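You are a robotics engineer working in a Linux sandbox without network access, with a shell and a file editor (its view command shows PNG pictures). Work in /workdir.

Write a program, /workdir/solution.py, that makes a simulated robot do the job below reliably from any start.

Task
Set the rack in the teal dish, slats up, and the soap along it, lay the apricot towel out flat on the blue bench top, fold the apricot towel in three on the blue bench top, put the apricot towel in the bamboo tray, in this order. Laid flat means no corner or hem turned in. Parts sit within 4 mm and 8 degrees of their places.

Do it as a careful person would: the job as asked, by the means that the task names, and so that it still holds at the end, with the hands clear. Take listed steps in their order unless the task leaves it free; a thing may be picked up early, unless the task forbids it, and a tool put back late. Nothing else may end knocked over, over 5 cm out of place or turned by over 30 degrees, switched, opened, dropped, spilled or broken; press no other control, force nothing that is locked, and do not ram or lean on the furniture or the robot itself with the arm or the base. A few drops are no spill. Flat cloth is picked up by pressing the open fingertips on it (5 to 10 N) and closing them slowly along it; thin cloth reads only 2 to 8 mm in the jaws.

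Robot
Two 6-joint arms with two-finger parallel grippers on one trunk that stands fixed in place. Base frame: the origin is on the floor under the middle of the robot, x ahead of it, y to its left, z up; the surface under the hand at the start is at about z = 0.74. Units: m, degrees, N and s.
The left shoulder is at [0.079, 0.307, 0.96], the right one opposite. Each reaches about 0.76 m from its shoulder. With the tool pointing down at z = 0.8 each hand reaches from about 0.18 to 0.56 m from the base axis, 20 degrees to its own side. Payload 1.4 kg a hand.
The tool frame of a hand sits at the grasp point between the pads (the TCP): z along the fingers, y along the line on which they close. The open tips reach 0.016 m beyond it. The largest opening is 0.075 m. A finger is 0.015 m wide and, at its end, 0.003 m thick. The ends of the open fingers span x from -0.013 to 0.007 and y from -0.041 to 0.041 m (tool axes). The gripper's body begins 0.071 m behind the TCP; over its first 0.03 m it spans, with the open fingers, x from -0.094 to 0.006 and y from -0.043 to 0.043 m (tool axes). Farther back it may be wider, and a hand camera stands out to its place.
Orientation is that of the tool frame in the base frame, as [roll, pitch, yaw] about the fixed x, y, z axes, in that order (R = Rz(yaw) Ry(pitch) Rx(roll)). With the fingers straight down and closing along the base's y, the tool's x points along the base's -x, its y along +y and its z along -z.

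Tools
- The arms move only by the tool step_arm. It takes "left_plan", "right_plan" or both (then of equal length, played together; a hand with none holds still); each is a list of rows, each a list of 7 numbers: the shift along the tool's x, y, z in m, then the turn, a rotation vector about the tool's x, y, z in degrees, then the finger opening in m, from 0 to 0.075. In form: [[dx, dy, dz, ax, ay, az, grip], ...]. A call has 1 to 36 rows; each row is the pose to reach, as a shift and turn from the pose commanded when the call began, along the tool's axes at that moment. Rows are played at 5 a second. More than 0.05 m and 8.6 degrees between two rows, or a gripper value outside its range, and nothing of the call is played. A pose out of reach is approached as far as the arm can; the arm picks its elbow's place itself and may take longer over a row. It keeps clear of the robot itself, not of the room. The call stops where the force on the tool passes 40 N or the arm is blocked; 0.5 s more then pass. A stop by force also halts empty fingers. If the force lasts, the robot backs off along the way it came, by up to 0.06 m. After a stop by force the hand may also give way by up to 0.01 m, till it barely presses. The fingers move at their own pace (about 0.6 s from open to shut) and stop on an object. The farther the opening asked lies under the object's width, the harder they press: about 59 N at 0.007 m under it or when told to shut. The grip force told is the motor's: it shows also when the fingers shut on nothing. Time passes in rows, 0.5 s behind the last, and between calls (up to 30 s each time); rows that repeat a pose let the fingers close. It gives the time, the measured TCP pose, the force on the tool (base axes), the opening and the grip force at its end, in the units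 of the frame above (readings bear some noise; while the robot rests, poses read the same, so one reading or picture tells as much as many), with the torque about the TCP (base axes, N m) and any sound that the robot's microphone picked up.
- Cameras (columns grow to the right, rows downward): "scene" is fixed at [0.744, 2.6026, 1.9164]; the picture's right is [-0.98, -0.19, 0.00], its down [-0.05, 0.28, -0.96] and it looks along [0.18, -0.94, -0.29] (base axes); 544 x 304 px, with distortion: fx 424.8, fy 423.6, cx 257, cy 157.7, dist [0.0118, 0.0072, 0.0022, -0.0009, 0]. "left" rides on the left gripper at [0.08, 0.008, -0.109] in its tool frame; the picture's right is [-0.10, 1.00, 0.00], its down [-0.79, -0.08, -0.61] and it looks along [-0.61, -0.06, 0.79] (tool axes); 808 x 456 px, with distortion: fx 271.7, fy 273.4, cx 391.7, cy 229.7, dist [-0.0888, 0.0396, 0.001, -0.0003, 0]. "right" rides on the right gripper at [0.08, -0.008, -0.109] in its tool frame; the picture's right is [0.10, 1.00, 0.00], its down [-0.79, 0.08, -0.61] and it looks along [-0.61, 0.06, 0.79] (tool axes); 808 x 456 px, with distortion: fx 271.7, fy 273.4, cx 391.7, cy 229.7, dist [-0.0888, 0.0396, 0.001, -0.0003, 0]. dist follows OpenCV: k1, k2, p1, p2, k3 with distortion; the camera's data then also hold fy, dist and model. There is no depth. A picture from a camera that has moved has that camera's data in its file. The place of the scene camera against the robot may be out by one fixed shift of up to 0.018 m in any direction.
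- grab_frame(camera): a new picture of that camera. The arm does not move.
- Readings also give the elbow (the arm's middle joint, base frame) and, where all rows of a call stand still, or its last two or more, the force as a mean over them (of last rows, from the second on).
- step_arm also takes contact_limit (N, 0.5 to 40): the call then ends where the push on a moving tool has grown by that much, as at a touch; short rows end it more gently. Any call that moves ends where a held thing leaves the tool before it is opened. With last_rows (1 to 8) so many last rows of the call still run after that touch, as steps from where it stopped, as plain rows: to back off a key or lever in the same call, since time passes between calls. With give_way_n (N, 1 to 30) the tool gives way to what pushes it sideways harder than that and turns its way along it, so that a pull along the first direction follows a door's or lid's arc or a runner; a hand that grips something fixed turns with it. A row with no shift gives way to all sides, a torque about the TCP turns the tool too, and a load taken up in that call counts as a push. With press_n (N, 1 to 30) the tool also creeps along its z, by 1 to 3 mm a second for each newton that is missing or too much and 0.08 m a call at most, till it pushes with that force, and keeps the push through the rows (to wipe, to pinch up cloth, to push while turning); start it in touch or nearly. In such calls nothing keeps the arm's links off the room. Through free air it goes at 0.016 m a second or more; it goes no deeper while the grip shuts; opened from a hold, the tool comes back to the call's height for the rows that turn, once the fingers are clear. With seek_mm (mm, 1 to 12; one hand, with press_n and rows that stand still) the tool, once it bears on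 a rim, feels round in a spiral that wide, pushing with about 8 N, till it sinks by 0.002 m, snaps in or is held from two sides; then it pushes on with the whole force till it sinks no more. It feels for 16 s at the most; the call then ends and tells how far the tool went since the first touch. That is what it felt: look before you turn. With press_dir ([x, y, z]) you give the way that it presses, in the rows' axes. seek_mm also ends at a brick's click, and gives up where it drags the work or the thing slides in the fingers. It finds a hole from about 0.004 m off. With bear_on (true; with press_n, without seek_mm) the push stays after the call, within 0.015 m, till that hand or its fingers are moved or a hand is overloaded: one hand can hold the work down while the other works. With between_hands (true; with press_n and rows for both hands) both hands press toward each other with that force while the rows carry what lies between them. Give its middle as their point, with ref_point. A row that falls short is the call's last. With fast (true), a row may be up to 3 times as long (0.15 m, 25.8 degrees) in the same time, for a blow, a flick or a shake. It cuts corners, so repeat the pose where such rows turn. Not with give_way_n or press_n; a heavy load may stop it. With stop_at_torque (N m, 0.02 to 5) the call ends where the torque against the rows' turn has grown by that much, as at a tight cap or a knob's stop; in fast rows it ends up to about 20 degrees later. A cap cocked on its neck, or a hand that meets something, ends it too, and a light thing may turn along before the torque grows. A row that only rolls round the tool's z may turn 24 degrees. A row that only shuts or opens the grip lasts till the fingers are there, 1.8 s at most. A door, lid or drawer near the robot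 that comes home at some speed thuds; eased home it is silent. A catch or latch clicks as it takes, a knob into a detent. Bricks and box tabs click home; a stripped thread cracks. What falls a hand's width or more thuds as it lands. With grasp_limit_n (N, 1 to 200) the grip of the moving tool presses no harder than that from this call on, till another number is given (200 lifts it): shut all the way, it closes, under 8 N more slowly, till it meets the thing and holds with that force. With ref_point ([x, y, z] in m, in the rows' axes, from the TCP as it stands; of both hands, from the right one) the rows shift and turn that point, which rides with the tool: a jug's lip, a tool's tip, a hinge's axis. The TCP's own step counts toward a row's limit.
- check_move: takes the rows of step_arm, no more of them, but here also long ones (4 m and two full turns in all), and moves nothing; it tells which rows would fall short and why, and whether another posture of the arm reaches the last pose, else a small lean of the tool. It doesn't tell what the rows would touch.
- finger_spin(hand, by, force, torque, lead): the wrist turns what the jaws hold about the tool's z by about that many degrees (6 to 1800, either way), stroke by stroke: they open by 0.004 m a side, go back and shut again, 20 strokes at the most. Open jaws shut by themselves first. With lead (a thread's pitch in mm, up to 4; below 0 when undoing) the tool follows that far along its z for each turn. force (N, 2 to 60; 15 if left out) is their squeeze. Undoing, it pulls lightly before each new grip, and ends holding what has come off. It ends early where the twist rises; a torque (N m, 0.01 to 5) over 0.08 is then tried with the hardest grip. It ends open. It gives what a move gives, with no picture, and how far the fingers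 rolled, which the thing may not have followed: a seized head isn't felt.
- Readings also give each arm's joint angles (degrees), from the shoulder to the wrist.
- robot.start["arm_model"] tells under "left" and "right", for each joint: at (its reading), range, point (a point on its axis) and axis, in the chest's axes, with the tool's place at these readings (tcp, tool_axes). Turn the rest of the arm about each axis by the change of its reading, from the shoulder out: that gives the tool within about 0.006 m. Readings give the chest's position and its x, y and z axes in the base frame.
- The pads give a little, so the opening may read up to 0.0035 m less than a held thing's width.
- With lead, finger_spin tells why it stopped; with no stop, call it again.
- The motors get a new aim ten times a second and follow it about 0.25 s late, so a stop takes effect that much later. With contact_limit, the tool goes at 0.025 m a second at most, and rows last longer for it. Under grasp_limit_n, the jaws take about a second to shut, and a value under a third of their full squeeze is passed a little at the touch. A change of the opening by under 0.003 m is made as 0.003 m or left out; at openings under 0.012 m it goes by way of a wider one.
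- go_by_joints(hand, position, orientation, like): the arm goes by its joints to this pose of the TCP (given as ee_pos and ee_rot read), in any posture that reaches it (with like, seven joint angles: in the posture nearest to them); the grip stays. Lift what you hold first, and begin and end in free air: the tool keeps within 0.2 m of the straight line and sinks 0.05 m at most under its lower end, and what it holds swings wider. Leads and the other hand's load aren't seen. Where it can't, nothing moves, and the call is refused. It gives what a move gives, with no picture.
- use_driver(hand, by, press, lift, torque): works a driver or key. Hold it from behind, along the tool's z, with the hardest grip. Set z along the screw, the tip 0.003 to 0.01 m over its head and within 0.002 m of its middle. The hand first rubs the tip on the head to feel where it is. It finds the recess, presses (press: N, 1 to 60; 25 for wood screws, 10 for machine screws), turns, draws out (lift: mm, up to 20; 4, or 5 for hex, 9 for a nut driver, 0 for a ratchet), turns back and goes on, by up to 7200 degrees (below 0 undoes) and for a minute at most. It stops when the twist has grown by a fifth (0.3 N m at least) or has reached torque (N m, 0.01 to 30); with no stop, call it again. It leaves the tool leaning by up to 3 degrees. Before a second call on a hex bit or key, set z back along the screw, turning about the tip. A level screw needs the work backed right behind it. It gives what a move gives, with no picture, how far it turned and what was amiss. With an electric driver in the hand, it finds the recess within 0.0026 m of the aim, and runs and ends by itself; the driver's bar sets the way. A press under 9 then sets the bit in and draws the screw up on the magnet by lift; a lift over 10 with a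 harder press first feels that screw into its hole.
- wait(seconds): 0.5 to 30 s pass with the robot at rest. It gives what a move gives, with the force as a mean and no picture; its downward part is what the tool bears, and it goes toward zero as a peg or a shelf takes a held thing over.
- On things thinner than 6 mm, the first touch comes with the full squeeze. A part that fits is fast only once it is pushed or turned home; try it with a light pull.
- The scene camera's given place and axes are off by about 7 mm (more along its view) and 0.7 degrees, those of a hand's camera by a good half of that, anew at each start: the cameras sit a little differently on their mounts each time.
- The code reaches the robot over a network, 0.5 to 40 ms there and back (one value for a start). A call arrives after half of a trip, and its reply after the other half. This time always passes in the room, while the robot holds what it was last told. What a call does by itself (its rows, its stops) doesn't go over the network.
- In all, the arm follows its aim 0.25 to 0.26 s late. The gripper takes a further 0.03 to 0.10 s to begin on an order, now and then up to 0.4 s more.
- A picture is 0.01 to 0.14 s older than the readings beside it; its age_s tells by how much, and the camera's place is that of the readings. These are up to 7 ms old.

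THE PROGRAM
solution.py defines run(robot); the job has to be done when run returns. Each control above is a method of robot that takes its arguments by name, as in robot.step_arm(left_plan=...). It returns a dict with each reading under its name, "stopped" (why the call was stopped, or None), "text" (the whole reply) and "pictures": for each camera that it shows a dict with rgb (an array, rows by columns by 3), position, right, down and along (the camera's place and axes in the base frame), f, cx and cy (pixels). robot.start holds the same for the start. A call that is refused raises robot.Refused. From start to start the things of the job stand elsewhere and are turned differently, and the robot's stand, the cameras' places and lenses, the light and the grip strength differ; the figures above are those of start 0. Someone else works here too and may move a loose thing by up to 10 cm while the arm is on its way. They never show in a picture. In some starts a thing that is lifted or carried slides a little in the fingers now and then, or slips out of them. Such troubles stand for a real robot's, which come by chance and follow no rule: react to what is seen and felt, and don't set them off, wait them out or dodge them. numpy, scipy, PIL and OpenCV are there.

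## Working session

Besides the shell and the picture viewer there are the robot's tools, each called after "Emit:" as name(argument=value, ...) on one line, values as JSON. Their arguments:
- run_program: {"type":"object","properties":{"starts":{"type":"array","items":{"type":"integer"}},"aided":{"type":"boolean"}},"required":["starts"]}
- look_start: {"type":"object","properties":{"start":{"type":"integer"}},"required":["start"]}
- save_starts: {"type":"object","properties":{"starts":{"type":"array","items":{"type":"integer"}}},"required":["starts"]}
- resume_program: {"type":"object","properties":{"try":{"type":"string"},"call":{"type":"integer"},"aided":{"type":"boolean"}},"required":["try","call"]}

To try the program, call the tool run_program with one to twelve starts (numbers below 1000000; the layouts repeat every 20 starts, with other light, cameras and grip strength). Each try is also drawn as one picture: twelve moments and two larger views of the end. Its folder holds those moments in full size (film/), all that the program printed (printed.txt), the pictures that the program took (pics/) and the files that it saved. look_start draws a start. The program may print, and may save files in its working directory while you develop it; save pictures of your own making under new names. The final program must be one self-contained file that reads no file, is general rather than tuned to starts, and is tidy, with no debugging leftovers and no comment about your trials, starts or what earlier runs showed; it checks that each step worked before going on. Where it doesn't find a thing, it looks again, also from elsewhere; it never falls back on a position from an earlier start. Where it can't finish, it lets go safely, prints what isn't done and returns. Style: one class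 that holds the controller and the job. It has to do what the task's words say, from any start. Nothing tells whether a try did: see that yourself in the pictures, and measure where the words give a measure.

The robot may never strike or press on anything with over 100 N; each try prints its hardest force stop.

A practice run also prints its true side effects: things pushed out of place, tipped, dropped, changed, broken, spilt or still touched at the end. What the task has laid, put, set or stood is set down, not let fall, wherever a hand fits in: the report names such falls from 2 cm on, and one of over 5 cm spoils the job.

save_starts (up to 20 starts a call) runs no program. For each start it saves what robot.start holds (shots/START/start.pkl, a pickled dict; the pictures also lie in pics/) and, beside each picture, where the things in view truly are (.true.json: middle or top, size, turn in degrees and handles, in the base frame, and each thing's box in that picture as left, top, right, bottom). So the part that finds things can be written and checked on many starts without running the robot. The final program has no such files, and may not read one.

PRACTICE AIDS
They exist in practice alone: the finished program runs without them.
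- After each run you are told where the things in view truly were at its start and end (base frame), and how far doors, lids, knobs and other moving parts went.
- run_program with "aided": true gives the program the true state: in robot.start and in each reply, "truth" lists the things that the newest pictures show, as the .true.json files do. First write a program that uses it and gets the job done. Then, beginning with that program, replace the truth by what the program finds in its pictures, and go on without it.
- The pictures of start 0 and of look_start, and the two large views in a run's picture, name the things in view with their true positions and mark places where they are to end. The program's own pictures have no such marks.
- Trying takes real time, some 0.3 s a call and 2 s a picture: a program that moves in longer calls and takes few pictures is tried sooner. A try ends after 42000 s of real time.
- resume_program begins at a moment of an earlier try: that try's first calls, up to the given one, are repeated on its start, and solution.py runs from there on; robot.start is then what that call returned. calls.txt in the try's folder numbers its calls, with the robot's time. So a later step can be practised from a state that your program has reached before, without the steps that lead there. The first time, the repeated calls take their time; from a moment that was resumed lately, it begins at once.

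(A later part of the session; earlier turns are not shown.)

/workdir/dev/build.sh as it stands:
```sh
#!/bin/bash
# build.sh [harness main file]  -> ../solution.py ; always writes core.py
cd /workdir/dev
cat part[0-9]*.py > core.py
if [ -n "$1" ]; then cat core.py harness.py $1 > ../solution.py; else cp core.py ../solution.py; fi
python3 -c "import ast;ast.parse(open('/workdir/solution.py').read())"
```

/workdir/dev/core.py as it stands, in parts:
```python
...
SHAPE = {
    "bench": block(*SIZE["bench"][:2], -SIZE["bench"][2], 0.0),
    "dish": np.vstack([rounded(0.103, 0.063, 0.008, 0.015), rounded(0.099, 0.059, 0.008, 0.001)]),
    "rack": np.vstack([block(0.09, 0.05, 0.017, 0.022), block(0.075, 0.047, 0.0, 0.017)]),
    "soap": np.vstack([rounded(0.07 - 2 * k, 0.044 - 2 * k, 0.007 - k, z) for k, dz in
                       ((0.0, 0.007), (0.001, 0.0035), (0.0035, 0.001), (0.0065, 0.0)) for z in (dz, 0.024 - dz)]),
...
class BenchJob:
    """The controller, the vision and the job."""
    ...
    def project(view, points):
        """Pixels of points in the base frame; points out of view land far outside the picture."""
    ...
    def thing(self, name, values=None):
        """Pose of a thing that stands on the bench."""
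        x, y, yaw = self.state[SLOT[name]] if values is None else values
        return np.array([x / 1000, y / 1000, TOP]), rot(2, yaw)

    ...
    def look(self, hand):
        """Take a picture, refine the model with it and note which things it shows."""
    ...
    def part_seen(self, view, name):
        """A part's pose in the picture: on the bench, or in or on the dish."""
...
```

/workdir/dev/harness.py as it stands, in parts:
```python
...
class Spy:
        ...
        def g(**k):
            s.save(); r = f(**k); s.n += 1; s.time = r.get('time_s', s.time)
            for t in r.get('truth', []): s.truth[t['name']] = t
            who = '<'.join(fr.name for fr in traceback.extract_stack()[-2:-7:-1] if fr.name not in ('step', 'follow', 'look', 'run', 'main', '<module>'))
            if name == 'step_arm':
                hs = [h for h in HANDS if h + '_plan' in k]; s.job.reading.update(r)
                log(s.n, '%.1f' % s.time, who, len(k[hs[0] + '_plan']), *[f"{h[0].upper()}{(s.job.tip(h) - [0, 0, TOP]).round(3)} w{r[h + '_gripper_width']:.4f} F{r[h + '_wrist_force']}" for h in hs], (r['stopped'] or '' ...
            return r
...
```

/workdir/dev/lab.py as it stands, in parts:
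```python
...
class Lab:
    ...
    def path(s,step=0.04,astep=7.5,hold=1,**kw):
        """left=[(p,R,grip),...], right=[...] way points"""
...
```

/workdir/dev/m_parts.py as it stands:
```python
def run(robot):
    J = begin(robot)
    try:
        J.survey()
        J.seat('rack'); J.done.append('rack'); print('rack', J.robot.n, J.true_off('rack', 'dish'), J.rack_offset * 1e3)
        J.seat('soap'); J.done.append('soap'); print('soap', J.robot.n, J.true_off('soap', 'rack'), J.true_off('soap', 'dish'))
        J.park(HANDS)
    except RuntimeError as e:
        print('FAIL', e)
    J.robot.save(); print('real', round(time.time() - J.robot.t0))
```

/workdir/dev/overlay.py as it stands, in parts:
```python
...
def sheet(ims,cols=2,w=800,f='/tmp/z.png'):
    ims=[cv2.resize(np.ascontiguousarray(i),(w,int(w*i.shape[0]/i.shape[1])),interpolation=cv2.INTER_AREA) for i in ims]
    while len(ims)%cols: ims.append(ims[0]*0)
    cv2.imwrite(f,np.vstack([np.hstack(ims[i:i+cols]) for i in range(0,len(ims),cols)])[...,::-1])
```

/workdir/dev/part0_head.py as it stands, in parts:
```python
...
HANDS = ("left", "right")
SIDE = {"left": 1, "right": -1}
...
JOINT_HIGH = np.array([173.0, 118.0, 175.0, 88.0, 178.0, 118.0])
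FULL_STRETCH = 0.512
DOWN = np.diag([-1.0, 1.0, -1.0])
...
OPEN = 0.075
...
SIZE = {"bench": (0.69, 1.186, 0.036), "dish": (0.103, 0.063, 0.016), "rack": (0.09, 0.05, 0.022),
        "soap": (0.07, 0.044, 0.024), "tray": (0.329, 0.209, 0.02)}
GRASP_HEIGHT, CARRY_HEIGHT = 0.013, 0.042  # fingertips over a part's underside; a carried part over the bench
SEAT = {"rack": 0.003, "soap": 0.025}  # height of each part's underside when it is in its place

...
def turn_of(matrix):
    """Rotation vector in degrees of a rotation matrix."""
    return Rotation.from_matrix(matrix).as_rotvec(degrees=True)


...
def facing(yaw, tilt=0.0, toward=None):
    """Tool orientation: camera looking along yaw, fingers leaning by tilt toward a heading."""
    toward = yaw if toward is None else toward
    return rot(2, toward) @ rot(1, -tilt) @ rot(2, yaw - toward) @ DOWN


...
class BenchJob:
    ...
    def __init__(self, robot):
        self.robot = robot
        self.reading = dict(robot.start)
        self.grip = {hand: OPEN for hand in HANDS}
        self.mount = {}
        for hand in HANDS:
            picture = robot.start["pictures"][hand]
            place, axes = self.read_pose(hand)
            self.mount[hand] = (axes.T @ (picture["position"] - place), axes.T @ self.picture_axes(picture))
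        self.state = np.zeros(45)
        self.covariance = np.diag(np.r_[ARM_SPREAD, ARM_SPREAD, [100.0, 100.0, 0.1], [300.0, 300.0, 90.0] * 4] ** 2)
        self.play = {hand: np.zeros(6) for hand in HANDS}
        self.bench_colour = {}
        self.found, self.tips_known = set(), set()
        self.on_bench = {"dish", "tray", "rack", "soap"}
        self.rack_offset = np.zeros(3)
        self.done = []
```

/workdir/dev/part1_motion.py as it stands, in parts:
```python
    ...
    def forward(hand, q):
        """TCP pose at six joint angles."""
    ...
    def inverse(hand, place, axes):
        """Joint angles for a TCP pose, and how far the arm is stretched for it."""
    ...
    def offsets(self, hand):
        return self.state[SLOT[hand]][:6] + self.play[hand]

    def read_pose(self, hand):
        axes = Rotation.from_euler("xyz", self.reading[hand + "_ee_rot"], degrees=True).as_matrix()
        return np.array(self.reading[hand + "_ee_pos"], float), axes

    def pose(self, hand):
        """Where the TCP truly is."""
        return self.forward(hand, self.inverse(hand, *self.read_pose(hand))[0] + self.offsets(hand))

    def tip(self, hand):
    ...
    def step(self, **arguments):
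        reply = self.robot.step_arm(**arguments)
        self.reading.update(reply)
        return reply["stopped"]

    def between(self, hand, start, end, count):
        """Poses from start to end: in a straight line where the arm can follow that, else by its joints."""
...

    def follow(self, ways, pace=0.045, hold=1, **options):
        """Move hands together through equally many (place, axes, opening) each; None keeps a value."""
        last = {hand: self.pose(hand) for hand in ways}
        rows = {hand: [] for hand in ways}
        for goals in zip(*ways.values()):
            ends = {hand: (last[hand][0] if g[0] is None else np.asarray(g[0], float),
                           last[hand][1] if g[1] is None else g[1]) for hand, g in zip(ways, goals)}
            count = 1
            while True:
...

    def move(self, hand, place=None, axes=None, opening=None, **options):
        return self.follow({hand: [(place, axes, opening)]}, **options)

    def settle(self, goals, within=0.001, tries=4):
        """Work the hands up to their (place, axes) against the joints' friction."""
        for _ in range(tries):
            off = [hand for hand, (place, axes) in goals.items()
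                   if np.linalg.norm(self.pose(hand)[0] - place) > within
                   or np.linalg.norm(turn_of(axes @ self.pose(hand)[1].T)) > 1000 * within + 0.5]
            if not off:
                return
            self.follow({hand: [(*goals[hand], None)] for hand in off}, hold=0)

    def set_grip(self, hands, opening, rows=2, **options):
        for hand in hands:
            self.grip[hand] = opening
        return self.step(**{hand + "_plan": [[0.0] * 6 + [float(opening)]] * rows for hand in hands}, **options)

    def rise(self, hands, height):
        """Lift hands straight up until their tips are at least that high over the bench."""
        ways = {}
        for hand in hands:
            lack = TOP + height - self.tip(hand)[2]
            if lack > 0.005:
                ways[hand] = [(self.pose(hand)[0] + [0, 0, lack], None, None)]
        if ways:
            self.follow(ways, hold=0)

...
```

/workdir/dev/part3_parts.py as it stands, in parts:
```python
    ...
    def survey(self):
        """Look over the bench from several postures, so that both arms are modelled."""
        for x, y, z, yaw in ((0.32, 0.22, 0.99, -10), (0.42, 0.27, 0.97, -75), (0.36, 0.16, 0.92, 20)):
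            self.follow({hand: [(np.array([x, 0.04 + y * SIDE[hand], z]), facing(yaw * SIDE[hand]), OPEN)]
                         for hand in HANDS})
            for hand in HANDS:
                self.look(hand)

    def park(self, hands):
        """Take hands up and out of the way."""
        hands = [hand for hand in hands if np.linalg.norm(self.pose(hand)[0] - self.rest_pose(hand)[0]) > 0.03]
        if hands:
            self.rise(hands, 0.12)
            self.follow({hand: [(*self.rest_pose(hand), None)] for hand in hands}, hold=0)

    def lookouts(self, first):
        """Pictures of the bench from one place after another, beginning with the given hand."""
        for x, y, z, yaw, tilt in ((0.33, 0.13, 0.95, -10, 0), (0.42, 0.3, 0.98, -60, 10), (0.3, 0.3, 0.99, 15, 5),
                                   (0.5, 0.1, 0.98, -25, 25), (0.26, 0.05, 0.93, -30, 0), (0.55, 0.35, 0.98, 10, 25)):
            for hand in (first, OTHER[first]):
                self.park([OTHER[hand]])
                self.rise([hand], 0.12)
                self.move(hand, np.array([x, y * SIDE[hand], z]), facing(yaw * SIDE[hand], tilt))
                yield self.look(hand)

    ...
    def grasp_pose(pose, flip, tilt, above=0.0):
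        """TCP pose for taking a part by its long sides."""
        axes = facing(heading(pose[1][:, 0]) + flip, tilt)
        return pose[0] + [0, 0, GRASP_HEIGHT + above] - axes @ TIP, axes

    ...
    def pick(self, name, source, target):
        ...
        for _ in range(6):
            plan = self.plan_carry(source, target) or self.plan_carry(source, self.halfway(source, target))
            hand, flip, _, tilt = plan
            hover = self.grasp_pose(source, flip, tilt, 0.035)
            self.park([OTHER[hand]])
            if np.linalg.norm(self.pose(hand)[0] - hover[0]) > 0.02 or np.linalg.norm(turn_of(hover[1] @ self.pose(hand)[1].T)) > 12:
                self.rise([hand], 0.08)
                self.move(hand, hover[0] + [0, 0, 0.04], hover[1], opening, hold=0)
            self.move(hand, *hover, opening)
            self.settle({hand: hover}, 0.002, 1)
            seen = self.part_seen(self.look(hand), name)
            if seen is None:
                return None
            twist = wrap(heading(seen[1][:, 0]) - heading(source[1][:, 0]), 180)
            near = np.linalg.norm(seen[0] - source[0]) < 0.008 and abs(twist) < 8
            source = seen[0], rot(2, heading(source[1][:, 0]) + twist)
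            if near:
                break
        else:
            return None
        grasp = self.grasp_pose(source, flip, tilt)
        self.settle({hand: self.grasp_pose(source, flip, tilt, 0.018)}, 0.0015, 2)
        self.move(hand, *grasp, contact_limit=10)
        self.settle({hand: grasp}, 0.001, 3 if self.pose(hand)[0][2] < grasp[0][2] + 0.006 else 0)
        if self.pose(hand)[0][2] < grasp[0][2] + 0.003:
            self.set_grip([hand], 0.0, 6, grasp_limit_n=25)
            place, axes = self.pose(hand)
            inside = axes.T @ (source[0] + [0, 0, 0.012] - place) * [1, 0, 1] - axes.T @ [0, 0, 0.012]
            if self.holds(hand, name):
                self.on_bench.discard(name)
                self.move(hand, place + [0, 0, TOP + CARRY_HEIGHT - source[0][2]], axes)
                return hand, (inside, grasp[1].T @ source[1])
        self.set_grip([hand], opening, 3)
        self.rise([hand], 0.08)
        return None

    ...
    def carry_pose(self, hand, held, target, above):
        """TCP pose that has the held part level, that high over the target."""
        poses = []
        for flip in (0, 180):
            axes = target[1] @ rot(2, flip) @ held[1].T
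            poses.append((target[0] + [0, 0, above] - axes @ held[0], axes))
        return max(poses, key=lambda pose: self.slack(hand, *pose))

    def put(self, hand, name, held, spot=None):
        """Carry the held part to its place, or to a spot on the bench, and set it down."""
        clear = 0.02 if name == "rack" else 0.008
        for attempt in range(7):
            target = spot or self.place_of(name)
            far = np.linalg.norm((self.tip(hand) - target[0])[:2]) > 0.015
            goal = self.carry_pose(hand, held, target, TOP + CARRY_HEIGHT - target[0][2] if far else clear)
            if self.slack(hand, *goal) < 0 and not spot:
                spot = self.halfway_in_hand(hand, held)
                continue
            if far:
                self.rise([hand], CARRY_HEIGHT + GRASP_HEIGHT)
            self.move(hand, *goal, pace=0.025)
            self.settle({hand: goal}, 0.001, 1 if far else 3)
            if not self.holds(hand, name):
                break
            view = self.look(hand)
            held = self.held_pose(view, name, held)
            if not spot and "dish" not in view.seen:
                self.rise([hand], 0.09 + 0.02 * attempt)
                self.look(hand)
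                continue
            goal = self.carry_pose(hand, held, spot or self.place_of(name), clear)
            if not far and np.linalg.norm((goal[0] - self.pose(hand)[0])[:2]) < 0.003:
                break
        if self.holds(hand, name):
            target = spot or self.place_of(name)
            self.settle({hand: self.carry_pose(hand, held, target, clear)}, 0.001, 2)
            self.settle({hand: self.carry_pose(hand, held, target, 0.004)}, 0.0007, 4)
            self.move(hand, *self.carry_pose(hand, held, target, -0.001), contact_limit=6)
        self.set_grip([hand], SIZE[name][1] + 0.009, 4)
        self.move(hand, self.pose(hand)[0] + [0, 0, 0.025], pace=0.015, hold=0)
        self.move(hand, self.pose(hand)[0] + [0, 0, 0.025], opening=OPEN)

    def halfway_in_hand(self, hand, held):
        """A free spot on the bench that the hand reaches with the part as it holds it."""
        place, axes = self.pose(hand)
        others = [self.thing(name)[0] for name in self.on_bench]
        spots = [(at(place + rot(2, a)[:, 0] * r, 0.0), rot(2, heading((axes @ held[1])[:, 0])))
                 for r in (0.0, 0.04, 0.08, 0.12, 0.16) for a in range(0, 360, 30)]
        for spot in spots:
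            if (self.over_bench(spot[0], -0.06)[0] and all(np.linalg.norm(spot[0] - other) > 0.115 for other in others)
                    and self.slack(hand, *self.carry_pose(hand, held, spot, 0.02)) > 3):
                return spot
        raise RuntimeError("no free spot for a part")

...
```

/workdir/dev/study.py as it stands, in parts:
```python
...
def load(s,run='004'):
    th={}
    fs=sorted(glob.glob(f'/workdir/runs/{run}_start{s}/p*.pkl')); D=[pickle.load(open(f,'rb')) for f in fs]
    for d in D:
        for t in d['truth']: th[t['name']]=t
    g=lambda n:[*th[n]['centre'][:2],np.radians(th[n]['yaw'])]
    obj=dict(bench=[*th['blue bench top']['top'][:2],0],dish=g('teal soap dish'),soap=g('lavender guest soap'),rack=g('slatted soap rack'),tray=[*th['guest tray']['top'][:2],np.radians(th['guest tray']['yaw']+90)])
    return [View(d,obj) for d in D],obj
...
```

Emit:
run_program(starts=[0,1])

```text
start 0: the program ran to its end; ended at 55 s after 59 calls; force stops 0; side effects: none; picture: runs/007_start0/film.png
truly, at the start (base frame, m): teal soap dish middle [0.384, -0.089, 0.748], turned 101.0 degrees; slatted soap rack middle [0.335, -0.215, 0.751], turned -17.0 degrees; lavender guest soap middle [0.389, 0.048, 0.752], turned -44.0 degrees; apricot towel middle [0.417, -0.38, 0.76], its own corners [[0.327, -0.283, 0.769], [0.322, -0.463, 0.747], [0.497, -0.479, 0.782], [0.511, -0.29, 0.747]], 31% lying open; blue bench top top [0.628, 0.07, 0.74], turned -90.0 degrees; guest tray top [0.472, 0.482, 0.745], turned -92.0 degrees; towel basket middle [0.419, -0.38, 0.757], turned -92.0 degrees; bamboo tray middle [0.472, 0.482, 0.75], turned -92.0 degrees
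truly, at the end (base frame, m): teal soap dish middle [0.384, -0.089, 0.748], turned 101.0 degrees; slatted soap rack middle [0.335, -0.215, 0.751], turned -17.0 degrees; lavender guest soap middle [0.389, 0.048, 0.752], turned -44.0 degrees; apricot towel middle [0.417, -0.38, 0.76], its own corners [[0.327, -0.283, 0.769], [0.322, -0.463, 0.747], [0.497, -0.479, 0.782], [0.511, -0.29, 0.747]], 31% lying open; blue bench top top [0.628, 0.07, 0.74], turned -90.0 degrees; guest tray top [0.472, 0.482, 0.745], turned -92.0 degrees; towel basket middle [0.419, -0.38, 0.757], turned -92.0 degrees; bamboo tray middle [0.472, 0.482, 0.75], turned -92.0 degrees; flush valve board middle [0.638, 0.07, 0.548], turned -90.0 degrees
time_s: 55.1
left_ee_pos: [0.2925, 0.4113, 0.9985]
left_ee_rot: [179.4, -0.5, -179.8]
left_wrist_force: [0.5, 0.6, -0.7]
left_ft_torque: [0.03, 0.0, -0.03]
left_gripper_width: 0.075
left_grasp_force: 0.0
left_joint angles: [-21.5, 5.9, 0.0, 94.3, 80.1, 90.8, -21.3]
left_elbow: [0.104, 0.317, 1.2229]
right_ee_pos: [0.6045, -0.2005, 0.7516]
right_ee_rot: [179.7, 35.6, -170.1]
right_wrist_force: [-0.7, -0.2, 3.5]
right_ft_torque: [-0.13, 0.06, -0.04]
right_gripper_width: 0.075
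right_grasp_force: 0.0
right_joint angles: [10.3, 55.4, 0.0, 81.2, 7.7, 90.0, 0.3]
right_elbow: [0.294, -0.257, 1.11]
right joints allow a turn about the tool's z of: [120.0, -120.0]
chest position: [-0.0001, -0.0, 0.96]
chest axes: [[1.0, 0.0, 0.0001], [0.0, 1.0, 0.0], [-0.0001, 0.0, 1.0]]
dict_keys(['stopped', 'text', 'time_s', 'left_ee_pos', 'left_ee_rot', 'left_wrist_force', 'left_ft_torque', 'left_gripper_width', 'left_grasp_force', 'left_joint angles', 'left_elbow', 'right_ee_pos', 'right_ee_rot', 'right_wrist_force', 'right_ft_torque', 'right_gripper_width', 'right_grasp_force', 'right_joint angles', 'right_elbow', "right joints allow a turn about the tool's z of", 'chest position', 'chest axes', 'pictures'])

start 1: the program ran to its end; ended at 56 s after 59 calls; force stops 0; side effects: none; picture: runs/007_start1/film.png
truly, at the start (base frame, m): teal soap dish middle [0.316, -0.018, 0.748], turned 171.0 degrees; slatted soap rack middle [0.295, -0.156, 0.751], turned -178.0 degrees; lavender guest soap middle [0.297, 0.134, 0.752], turned -1.0 degrees; apricot towel middle [0.466, -0.281, 0.76], its own corners [[0.366, -0.196, 0.769], [0.382, -0.375, 0.747], [0.558, -0.37, 0.782], [0.549, -0.18, 0.747]], 31% lying open; blue bench top top [0.578, 0.17, 0.74], turned -90.0 degrees; guest tray top [0.433, 0.551, 0.745], turned -94.0 degrees; towel basket middle [0.468, -0.281, 0.757], turned -85.0 degrees
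truly, at the end (base frame, m): teal soap dish middle [0.316, -0.018, 0.748], turned 171.0 degrees; slatted soap rack middle [0.295, -0.156, 0.751], turned -178.0 degrees; lavender guest soap middle [0.297, 0.134, 0.752], turned -1.0 degrees; apricot towel middle [0.466, -0.281, 0.76], its own corners [[0.366, -0.196, 0.769], [0.382, -0.375, 0.747], [0.558, -0.37, 0.782], [0.549, -0.18, 0.747]], 31% lying open; blue bench top top [0.578, 0.17, 0.74], turned -90.0 degrees; guest tray top [0.433, 0.551, 0.745], turned -94.0 degrees; towel basket middle [0.468, -0.281, 0.757], turned -85.0 degrees; flush valve board middle [0.588, 0.17, 0.548], turned -90.0 degrees
time_s: 56.4
left_ee_pos: [0.2588, 0.0831, 1.0011]
left_ee_rot: [-179.4, -0.1, 179.8]
left_wrist_force: [-1.1, 0.4, -0.4]
left_ft_torque: [0.0, 0.01, -0.03]
left_gripper_width: 0.075
left_grasp_force: 0.1
left_joint angles: [41.5, 11.6, 0.0, 87.0, 81.1, 89.5, 41.3]
left_elbow: [0.115, 0.252, 1.2191]
right_ee_pos: [0.6049, -0.2014, 0.7563]
right_ee_rot: [180.0, 35.9, -170.1]
right_wrist_force: [-0.3, -0.9, 1.0]
right_ft_torque: [0.02, 0.0, -0.01]
right_gripper_width: 0.075
right_grasp_force: 0.1
right_joint angles: [10.3, 54.8, 0.0, 81.5, 7.8, 90.2, 0.3]
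right_elbow: [0.292, -0.258, 1.1121]
right joints allow a turn about the tool's z of: [120.0, -120.0]
chest position: [0.0001, 0.0, 0.96]
chest axes: [[1.0, 0.0, 0.0], [0.0, 1.0, 0.0], [0.0, 0.0, 1.0]]
stopped in row 8 (right hand): the force on the tool changed by as much as was asked; the commanded pose now lies on the row's line, as far along as the tool got
dict_keys(['stopped', 'text', 'time_s', 'left_ee_pos', 'left_ee_rot', 'left_wrist_force', 'left_ft_torque', 'left_gripper_width', 'left_grasp_force', 'left_joint angles', 'left_elbow', 'right_ee_pos', 'right_ee_rot', 'right_wrist_force', 'right_ft_torque', 'right_gripper_width', 'right_grasp_force', 'right_joint angles', 'right_elbow', "right joints allow a turn about the tool's z of", 'chest position', 'chest axes', 'stopped in row 8 (right hand)', 'pictures'])
```

```bash
cd /workdir; python3 - <<'E'
import pickle,numpy as np
np.set_printoptions(precision=2,suppress=True,linewidth=200,floatmode='fixed',sign=' ')
A=[pickle.load(open(f'runs/007_start{s}/fric.pkl','rb')) for s in(0,1)]
for i in list(range(0,29))+list(range(29,58,2)):
    b=A[0][0 if i<29 else 29][0]
    print('%2d %5.1f'%(i,(A[0][i][0]-b)[0]),*[(a[i][1]-a[i][0])*[1,1,-1,1,1,1] for a in A])
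E
```

```text
 0   0.0 [-0.16 -0.61  0.12  0.28 -0.23  0.14] [-0.26 -0.62  0.40  0.35 -0.23  0.35]
 1   0.0 [-0.16 -0.61  0.12  0.28 -0.23  0.14] [-0.26 -0.62  0.40  0.35 -0.23  0.35]
 2   0.3 [-0.15 -0.60 -0.01  0.20 -0.12 -0.15] [-0.26 -0.60  0.03  0.01 -0.12  0.14]
 3   0.6 [-0.32 -0.66 -0.30 -0.11 -0.42 -0.42] [-0.23 -0.66 -0.23 -0.17 -0.15 -0.23]
 4   0.9 [-0.20 -0.47 -0.31 -0.03 -0.31 -0.30] [-0.47 -0.70 -0.44 -0.38 -0.54 -0.47]
 5   1.2 [-0.49 -0.84 -0.73 -0.47 -0.66 -0.59] [-0.39 -0.46 -0.41 -0.30 -0.44 -0.38]
 6   1.5 [-0.39 -0.48 -0.18 -0.08 -0.61 -0.48] [-0.17 -0.52 -0.35 -0.24 -0.30 -0.16]
 7   1.8 [-0.31 -0.80 -0.58 -0.36 -0.42 -0.41] [-0.13 -0.40 -0.13  0.15 -0.21 -0.12]
 8   2.1 [-0.15 -0.51 -0.42 -0.19 -0.34 -0.24] [-0.17 -0.65 -0.42 -0.18 -0.52 -0.26]
 9   2.1 [-0.14 -0.49 -0.39 -0.18 -0.34 -0.33] [-0.23 -0.60 -0.44 -0.21 -0.61 -0.32]
10   1.8 [-0.08 -0.16 -0.01  0.07 -0.08 -0.07] [ 0.01 -0.26 -0.01  0.26 -0.26  0.02]
11   1.5 [ 0.23  0.13  0.25  0.34  0.22  0.24] [ 0.19  0.06  0.34  0.60  0.04  0.30]
12   1.2 [ 0.26  0.38  0.21  0.07  0.17  0.27] [ 0.37  0.27  0.04 -0.11  0.21  0.47]
13   0.9 [ 0.40  0.67  0.46  0.43  0.52  0.41] [ 0.23  0.58  0.41  0.33  0.34  0.33]
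14   0.6 [ 0.41  0.80  0.24  0.10  0.47  0.42] [ 0.11  0.70  0.05 -0.04  0.34  0.22]
15   0.3 [ 0.24  0.94  0.40  0.36  0.42  0.35] [ 0.28  0.74  0.11  0.09  0.33  0.48]
16   0.0 [ 0.30  0.68  0.05 -0.00  0.54  0.40] [ 0.41  1.07  0.42  0.46  0.68  0.61]
17  -0.3 [ 0.36  1.06  0.48  0.44  0.44  0.57] [ 0.28  0.75  0.30  0.26  0.62  0.48]
18  -0.6 [ 0.37  0.70  0.24  0.19  0.51  0.57] [ 0.24  1.04  0.48  0.40  0.56  0.44]
19  -0.9 [ 0.35  0.95  0.46  0.42  0.45  0.54] [ 0.27  0.76  0.22  0.10  0.54  0.47]
20   0.0 [-0.24  0.18 -0.03  0.33 -0.17 -0.04] [-0.26 -0.12 -0.61 -0.22 -0.09  0.04]
21   1.0 [-0.39 -0.90 -0.63 -0.38 -0.60 -0.29] [-0.18 -0.21  0.14  0.24 -0.33 -0.27]
22   2.0 [-0.28 -0.68 -0.67 -0.41 -0.45 -0.37] [-0.33 -0.59 -0.55 -0.29 -0.41 -0.42]
23   0.0 [ 0.10  1.11  0.49  0.36  0.28  0.11] [ 0.10  1.15  0.33  0.16  0.06  0.10]
24  -2.0 [ 0.29  0.85  0.44  0.27  0.46  0.30] [ 0.27  0.96  0.44  0.24  0.74  0.47]
25  -2.0 [ 0.28  0.84  0.43  0.27  0.46  0.28] [ 0.29  1.02  0.54  0.37  0.79  0.50]
26   2.0 [-0.25 -0.82 -0.67 -0.40 -0.41 -0.14] [-0.20 -0.71 -0.59 -0.34 -0.36 -0.49]
27  -2.0 [ 0.18  0.73  0.19  0.11  0.32 -0.11] [ 0.28  0.69  0.29  0.15  0.50  0.19]
28   0.0 [-0.52 -0.95 -0.85 -0.56 -0.46 -0.22] [-0.51 -1.06 -0.57 -0.31 -0.42 -0.20]
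29   0.0 [ 0.07 -1.05 -1.21  0.15 -0.11 -0.44] [ 0.19 -0.39 -0.44  0.25 -0.03 -0.33]
31   0.3 [-0.04 -1.17 -1.52 -0.35 -0.28 -0.41] [ 0.05 -0.56 -0.66 -0.09 -0.29 -0.42]
33   0.9 [-0.14 -0.99 -1.22 -0.62 -0.11 -0.19] [-0.23 -0.62 -0.63 -0.30 -0.23 -0.35]
35   1.5 [-0.30 -0.42 -0.20 -0.06 -0.56 -0.08] [-0.37 -0.59 -0.64 -0.63 -0.46 -0.39]
37   2.1 [-0.32 -0.63 -0.46 -0.27 -0.27 -0.36] [-0.46 -0.55 -0.20 -0.31 -0.44 -0.47]
39   1.8 [-0.16 -0.38 -0.13 -0.10 -0.08 -0.09] [-0.22 -0.18  0.33  0.35 -0.18 -0.22]
41   1.2 [ 0.28  0.25  0.54  0.63  0.46  0.13] [ 0.09  0.36  0.79  0.56  0.16 -0.04]
43   0.6 [ 0.35  0.69  0.27  0.20  0.62  0.20] [ 0.14  0.86  0.57  0.33  0.32  0.35]
45   0.0 [ 0.14  1.14  0.50  0.36  0.14  0.37] [ 0.16  1.06  0.53  0.48  0.50  0.31]
47  -0.6 [ 0.29  1.05  0.08  0.12  0.47  0.27] [ 0.10  1.25  0.79  0.64  0.30  0.03]
49   0.0 [-0.20  0.46 -0.31 -0.07 -0.08 -0.24] [-0.33  0.42 -0.19 -0.31 -0.26 -0.52]
51   2.0 [-0.29 -0.79 -0.55 -0.33 -0.70 -0.31] [-0.19 -0.81 -0.48 -0.32 -0.44 -0.24]
53  -2.0 [ 0.16  0.98  0.27  0.21  0.40  0.34] [ 0.12  1.09  0.74  0.66  0.43  0.23]
55   2.0 [-0.21 -0.82 -0.48 -0.41 -0.38 -0.01] [-0.17 -0.62 -0.44 -0.47 -0.27 -0.14]
57   0.0 [-0.34 -0.62 -0.16  0.05 -0.33 -0.20] [-0.32 -0.94 -1.03 -0.60 -0.12 -0.18]
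```

```bash
cd /workdir/dev; python3 - <<'E'
s=open('part1_motion.py').read()
a=s.index("    def follow(self"); b=s.index("    def move(self")
s=s[:a]+'''    def follow(self, ways, pace=0.04, hold=0, **options):
        """Move hands together through equally many (place, axes, opening) each; None keeps a value."""
        last = {hand: self.pose(hand) for hand in ways}
        rows = {hand: [] for hand in ways}
        for goals in zip(*ways.values()):
            ends = {hand: (last[hand][0] if g[0] is None else np.asarray(g[0], float),
                           last[hand][1] if g[1] is None else g[1]) for hand, g in zip(ways, goals)}
            count = 1
            while True:
                legs = {hand: [last[hand]] + self.between(hand, last[hand], ends[hand], count) for hand in ways}
                excess = max(self.stride(a, b, pace, 7.5) for leg in legs.values() for a, b in zip(leg, leg[1:]))
                if excess <= 1.0 or count > 100:
                    break
                count = max(count + 1, int(np.ceil(count * excess)))
            for hand, goal in zip(ways, goals):
                opening = self.grip[hand] if goal[2] is None else goal[2]
                rows[hand] += [(*pose, opening) for pose in legs[hand][1:]]
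                self.grip[hand] = opening
            last = ends
        return self.play_rows({hand: rows[hand] + rows[hand][-1:] * hold for hand in ways}, **options)

    @staticmethod
    def stride(a, b, length, angle):
        """The step between two poses, as a share of the greatest one allowed."""
        return max(np.linalg.norm(b[0] - a[0]) / length, np.linalg.norm(turn_of(b[1] @ a[1].T)) / angle)

    def play_rows(self, rows, **options):
        """Send rows of true poses, with each joint's aim ahead of the joint by what its friction holds back."""
        aims, limits = {}, np.array([0.0495, 8.5]) * (3 if options.get("fast") else 1)
        for hand in rows:
            before, lead = self.joints(hand), self.lead[hand]
            aims[hand] = [(before + lead, rows[hand][0][2])]
            for place, axes, opening in rows[hand]:
                q = self.inverse(hand, place, axes)[0] - self.offsets(hand)
                lead = np.clip(lead + 12 * (q - before), -FRICTION, FRICTION)
                aims[hand].append((q + lead, opening))
                before = q
        i = 1
        while i < len(next(iter(aims.values()))):
            if all(self.stride(self.forward(hand, aim[i - 1][0]), self.forward(hand, aim[i][0]), *limits) <= 1
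                   for hand, aim in aims.items()):
                i += 1
            else:
                for aim in aims.values():
                    aim.insert(i, ((aim[i - 1][0] + aim[i][0]) / 2, aim[i][1]))
        for first in range(0, i - 1, 36):
            plans = {}
            for hand, aim in aims.items():
                p0, r0 = self.forward(hand, aim[first][0])
                poses = [(*self.forward(hand, q), opening) for q, opening in aim[first + 1:first + 37]]
                plans[hand + "_plan"] = [[float(v) for v in (*(r0.T @ (p - p0)), *turn_of(r0.T @ r), opening)]
                                         for p, r, opening in poses]
            stopped = self.step(**plans, **options)
            for hand, aim in aims.items():
                lead = aim[:first + 37][-1][0] - self.joints(hand)
                self.lead[hand] = np.zeros(6) if stopped else np.clip(lead, -FRICTION, FRICTION)
            if stopped:
                return stopped
        return None

'''+s[b:]
a=s.index("    def settle(self"); b=s.index("    def set_grip(self")
s=s[:a]+'''    def settle(self, hand, place, axes, within=0.001, tries=4):
        """Work a hand up to a pose against the joints' friction; its height may be off by twice as much."""
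        for attempt in range(tries + 1):
            now = self.pose(hand)
            if np.linalg.norm((now[0] - place) * [1, 1, 0.5]) < within and self.stride(now, (now[0], axes), 1, 1.2) < 1:
                return True
            if attempt < tries:
                self.move(hand, place, axes, pace=0.012)
        return False

'''+s[b:]
s=s.replace('''    def pose(self, hand):
        """Where the TCP truly is."""
        return self.forward(hand, self.inverse(hand, *self.read_pose(hand))[0] + self.offsets(hand))
''','''    def joints(self, hand):
        return self.inverse(hand, *self.read_pose(hand))[0]

    def pose(self, hand):
        """Where the TCP truly is."""
        return self.forward(hand, self.joints(hand) + self.offsets(hand))
''')
s=s.replace("self.follow(ways, hold=0)","self.follow(ways)")
open('part1_motion.py','w').write(s)
s=open('part0_head.py').read()
s=s.replace("FULL_STRETCH =","FRICTION = np.array([0.26, 0.72, 0.35, 0.2, 0.42, 0.31])  # how far each joint trails its aim\nFULL_STRETCH =")
s=s.replace("        self.bench_colour = {}\n","        self.lead = {hand: np.zeros(6) for hand in HANDS}\n        self.bench_colour = {}\n")
s=s.replace('SEAT = {"rack": 0.003, "soap": 0.025}','SEAT = {"rack": 0.004, "soap": 0.026}').replace("GRASP_HEIGHT, CARRY_HEIGHT = 0.013, 0.042","GRASP_HEIGHT, CARRY_HEIGHT = 0.0135, 0.042")
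open('part0_head.py','w').write(s)
s=open('part3_parts.py').read()
s=s.replace(", hold=0)",")")
s=s.replace('''                         for hand in HANDS})
            for hand in HANDS:
                self.look(hand)''','''                         for hand in HANDS}, hold=1)
            for hand in HANDS:
                self.look(hand)''')
s=s.replace("facing(yaw * SIDE[hand], tilt))","facing(yaw * SIDE[hand], tilt), hold=1)")
s=s.replace('''            self.move(hand, *hover, opening)
            self.settle({hand: hover}, 0.002, 1)
''','''            self.move(hand, *hover, opening, pace=0.025, hold=1)
''')
a=s.index("        self.settle({hand: self.grasp_pose(source, flip, tilt, 0.018)}"); b=s.index("            self.set_grip([hand], 0.0, 6")
s=s[:a]+'''        self.settle(hand, *self.grasp_pose(source, flip, tilt, 0.016), 0.002, 3)
        if not self.move(hand, *grasp, pace=0.006, contact_limit=8):
            self.settle(hand, *grasp, 0.0008, 4)
        if abs(self.pose(hand)[0][2] - grasp[0][2]) < 0.003:
'''+s[b:]
s=s.replace('''        self.set_grip([hand], opening, 3)
        self.rise([hand], 0.08)''','''        self.set_grip([hand], OPEN, 3)
        self.rise([hand], 0.08)''')
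s=s.replace('''            if far:
                self.rise([hand], CARRY_HEIGHT + GRASP_HEIGHT)
            self.move(hand, *goal, pace=0.025)
            self.settle({hand: goal}, 0.001, 1 if far else 3)
''','''            if far:
                self.rise([hand], CARRY_HEIGHT + GRASP_HEIGHT)
            self.move(hand, *goal, pace=0.025 if far else 0.012, hold=1)
''')
a=s.index("            self.settle({hand: self.carry_pose(hand, held, target, clear)}"); b=s.index("    def halfway_in_hand")
s=s[:a]+'''            for above, within in ((clear - 0.004, 0.0012), (0.005, 0.0012), (0.001, 0.0008)):
                self.settle(hand, *self.carry_pose(hand, held, target, above), within, 5)
        self.set_grip([hand], SIZE[name][1] + 0.01, 3)
        place = self.pose(hand)[0]
        self.follow({hand: [(place + [0, 0, 0.02], None, None), (place + [0, 0, 0.045], None, OPEN)]}, pace=0.012, hold=2)

'''+s[b:]
s=s.replace('clear = 0.02 if name == "rack" else 0.008','clear = 0.02 if name == "rack" else 0.012')
open('part3_parts.py','w').write(s)
E
./build.sh m_parts.py
```

```text
(no output)
```

Emit:
run_program(starts=[0,16,8], aided=true)

```text
start 0: the program ran to its end; ended at 142 s after 142 calls; force stops 0; side effects: none; picture: runs/008_start0/film.png
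truly, at the start (base frame, m): teal soap dish middle [0.384, -0.089, 0.748], turned 101.0 degrees; slatted soap rack middle [0.335, -0.215, 0.751], turned -17.0 degrees; lavender guest soap middle [0.389, 0.048, 0.752], turned -44.0 degrees; apricot towel middle [0.417, -0.38, 0.76], its own corners [[0.327, -0.283, 0.769], [0.322, -0.463, 0.747], [0.497, -0.479, 0.782], [0.511, -0.29, 0.747]], 31% lying open; blue bench top top [0.628, 0.07, 0.74], turned -90.0 degrees; guest tray top [0.472, 0.482, 0.745], turned -92.0 degrees; towel basket middle [0.419, -0.38, 0.757], turned -92.0 degrees; bamboo tray middle [0.472, 0.482, 0.75], turned -92.0 degrees
truly, at the end (base frame, m): teal soap dish middle [0.376, -0.091, 0.748], turned 100.0 degrees; slatted soap rack middle [0.376, -0.094, 0.755], turned 101.0 degrees; lavender guest soap middle [0.376, -0.094, 0.778], turned 100.0 degrees; apricot towel middle [0.417, -0.38, 0.76], its own corners [[0.327, -0.283, 0.769], [0.322, -0.463, 0.747], [0.497, -0.479, 0.782], [0.511, -0.29, 0.747]], 31% lying open; blue bench top top [0.628, 0.07, 0.74], turned -90.0 degrees; guest tray top [0.472, 0.482, 0.745], turned -92.0 degrees; towel basket middle [0.419, -0.38, 0.757], turned -92.0 degrees; bamboo tray middle [0.472, 0.482, 0.75], turned -92.0 degrees
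rack 91 (array([ 2., -3., 13.]), 1.0, 14) [1.165 0.776 0.   ]
soap 140 (array([ 0.,  0., 23.]), -1.0, 0) (array([ 0., -3., 30.]), 0.0, 0)
real 444

start 16: the program ran to its end; ended at 68 s after 61 calls; force stops 0; side effects: none; picture: runs/008_start16/film.png
truly, at the start (base frame, m): teal soap dish middle [0.425, 0.071, 0.748], turned -166.0 degrees; slatted soap rack middle [0.421, -0.135, 0.751], turned 114.0 degrees; lavender guest soap middle [0.422, 0.183, 0.752], turned -92.0 degrees; apricot towel middle [0.594, -0.266, 0.76], its own corners [[0.485, -0.192, 0.769], [0.521, -0.369, 0.747], [0.696, -0.344, 0.782], [0.665, -0.156, 0.747]], 31% lying open; blue bench top top [0.678, 0.17, 0.74], turned -90.0 degrees; guest tray top [0.515, 0.531, 0.745], turned -93.0 degrees; bamboo tray middle [0.515, 0.531, 0.75], turned -93.0 degrees
truly, at the end (base frame, m): teal soap dish middle [0.425, 0.071, 0.748], turned -166.0 degrees; slatted soap rack middle [0.428, 0.071, 0.755], turned -165.0 degrees; lavender guest soap middle [0.425, 0.071, 0.778], turned 16.0 degrees; apricot towel middle [0.594, -0.266, 0.76], its own corners [[0.485, -0.192, 0.769], [0.521, -0.369, 0.747], [0.696, -0.344, 0.782], [0.665, -0.156, 0.747]], 31% lying open; blue bench top top [0.678, 0.17, 0.74], turned -90.0 degrees; guest tray top [0.515, 0.531, 0.745], turned -93.0 degrees; bamboo tray middle [0.515, 0.531, 0.75], turned -93.0 degrees; towel basket middle [0.596, -0.265, 0.757], turned -78.0 degrees
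rack 39 (array([3., 0., 7.]), 1.0, 0) [ 0.541 -1.079 -0.   ]
soap 59 (array([-3.,  0., 23.]), 1.0, 0) (array([ 0.,  0., 30.]), 2.0, 0)
real 210

start 8: the program ran to its end; ended at 115 s after 104 calls; force stops 0; side effects: none; picture: runs/008_start8/film.png
truly, at the start (base frame, m): teal soap dish middle [0.404, -0.127, 0.748], turned -80.0 degrees; slatted soap rack middle [0.401, -0.27, 0.751], turned -75.0 degrees; lavender guest soap middle [0.417, 0.038, 0.752], turned -66.0 degrees; apricot towel middle [0.505, -0.445, 0.76], its own corners [[0.408, -0.356, 0.769], [0.418, -0.536, 0.747], [0.594, -0.537, 0.782], [0.592, -0.347, 0.747]], 30% lying open; blue bench top top [0.678, 0.02, 0.74], turned -90.0 degrees; guest tray top [0.53, 0.359, 0.745], turned -86.0 degrees; bamboo tray middle [0.53, 0.359, 0.75], turned -86.0 degrees; towel basket middle [0.507, -0.445, 0.757], turned -87.0 degrees
truly, at the end (base frame, m): teal soap dish middle [0.404, -0.127, 0.748], turned -78.0 degrees; slatted soap rack middle [0.403, -0.13, 0.755], turned 101.0 degrees; lavender guest soap middle [0.405, -0.13, 0.778], turned 102.0 degrees; apricot towel middle [0.505, -0.445, 0.76], its own corners [[0.408, -0.356, 0.769], [0.418, -0.536, 0.747], [0.594, -0.537, 0.782], [0.592, -0.347, 0.747]], 30% lying open; blue bench top top [0.678, 0.02, 0.74], turned -90.0 degrees; guest tray top [0.53, 0.359, 0.745], turned -86.0 degrees; towel basket middle [0.507, -0.445, 0.757], turned -87.0 degrees; bamboo tray middle [0.53, 0.359, 0.75], turned -86.0 degrees
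rack 75 (array([-1., -3.,  7.]), -1.0, 0) [ 1.271 -2.053 -0.   ]
soap 102 (array([ 2.,  0., 23.]), 1.0, 0) (array([ 1., -3., 30.]), 0.0, 0)
real 360
```

```bash
cd /workdir; grep look runs/008_start16/log.txt | tr '\n' ';'; cat > dev/relook.py <<'E'
import pickle,glob,sys
sys.path.insert(0,'/workdir/dev')
from core import *
import overlay
np.set_printoptions(precision=1,suppress=True,linewidth=200)
class Fake:
    def grab_frame(s,camera): return {'pictures':{camera:s.d['pic']}}
def load(run,n):
    d=pickle.load(open(glob.glob(f'/workdir/runs/{run}/p{n:03d}_*.pkl')[0],'rb'))
    J=BenchJob.__new__(BenchJob); J.__dict__.update(d['job']); J.robot=Fake(); J.robot.d=d
    v=J.look(d['cam']); return J,v,d['truth']
def zoom(J,v,centre,items,half=110,K=4):
    u,w=J.project(v,centre)[0]; M=np.array([[K,0,-K*(u-half)+(K-1)/2],[0,K,-K*(w-half)+(K-1)/2]])
    im=cv2.warpAffine(v.picture['rgb'],M,(2*half*K,2*half*K),flags=cv2.INTER_CUBIC)
    P=lambda pts:J.project(v,pts)@M[:,:2].T+M[:,2]
    for name,pose,rays in items:
        if pose is not None:
            h=cv2.convexHull((P(SHAPE[name]@pose[1].T+pose[0])*16).astype(np.int32)); cv2.polylines(im,[h],True,(255,255,0),1,cv2.LINE_AA,4)
        if rays is not None and len(rays):
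            for p in P(v.place+(rays*v.scale+v.shift)@v.axes.T): cv2.circle(im,tuple(np.clip(p,-999,3000).round().astype(int).tolist()),2,(255,0,0),-1)
    return im[::-1,::-1]
E
cat > /tmp/t.py <<'E'
import sys; sys.path.insert(0,'/workdir/dev')
from relook import *
ims=[]
for run in ('008_start16','008_start0'):
  ns=[int(f.split('/p')[-1][:3]) for f in sorted(glob.glob(f'/workdir/runs/{run}/p*.pkl'))]
  for n in ns[6:10]:
    if n==ns[6]: continue
    J,v,T=load(run,n); it=[('dish',J.thing('dish'),v.evidence['dish'][0] if 'dish' in v.seen else None)]
    if n==ns[9]: it.append(('rack',J.part_seen(v,'rack'),None))
    ims.append(zoom(J,v,J.thing('dish')[0]+[0,0,.02],it,100,3))
overlay.sheet(ims,3,600)
E
python3 /tmp/t.py
```

```text
2 look left ['dish', 'soap'];3 look right ['dish', 'rack', 'soap'];5 look left ['dish', 'rack', 'soap'];6 look right ['dish', 'rack', 'soap'];8 look left ['dish', 'rack', 'soap', 'tray'];9 look right ['dish', 'rack', 'soap'];13 look right ['rack'];23 look right ['dish', 'soap'];25 look right ['dish', 'soap'];27 look right ['dish', 'soap'];39 look right ['dish', 'soap'];44 look left ['dish', 'soap'];52 look left ['dish'];54 look left ['dish'];59 look left ['dish'];
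```

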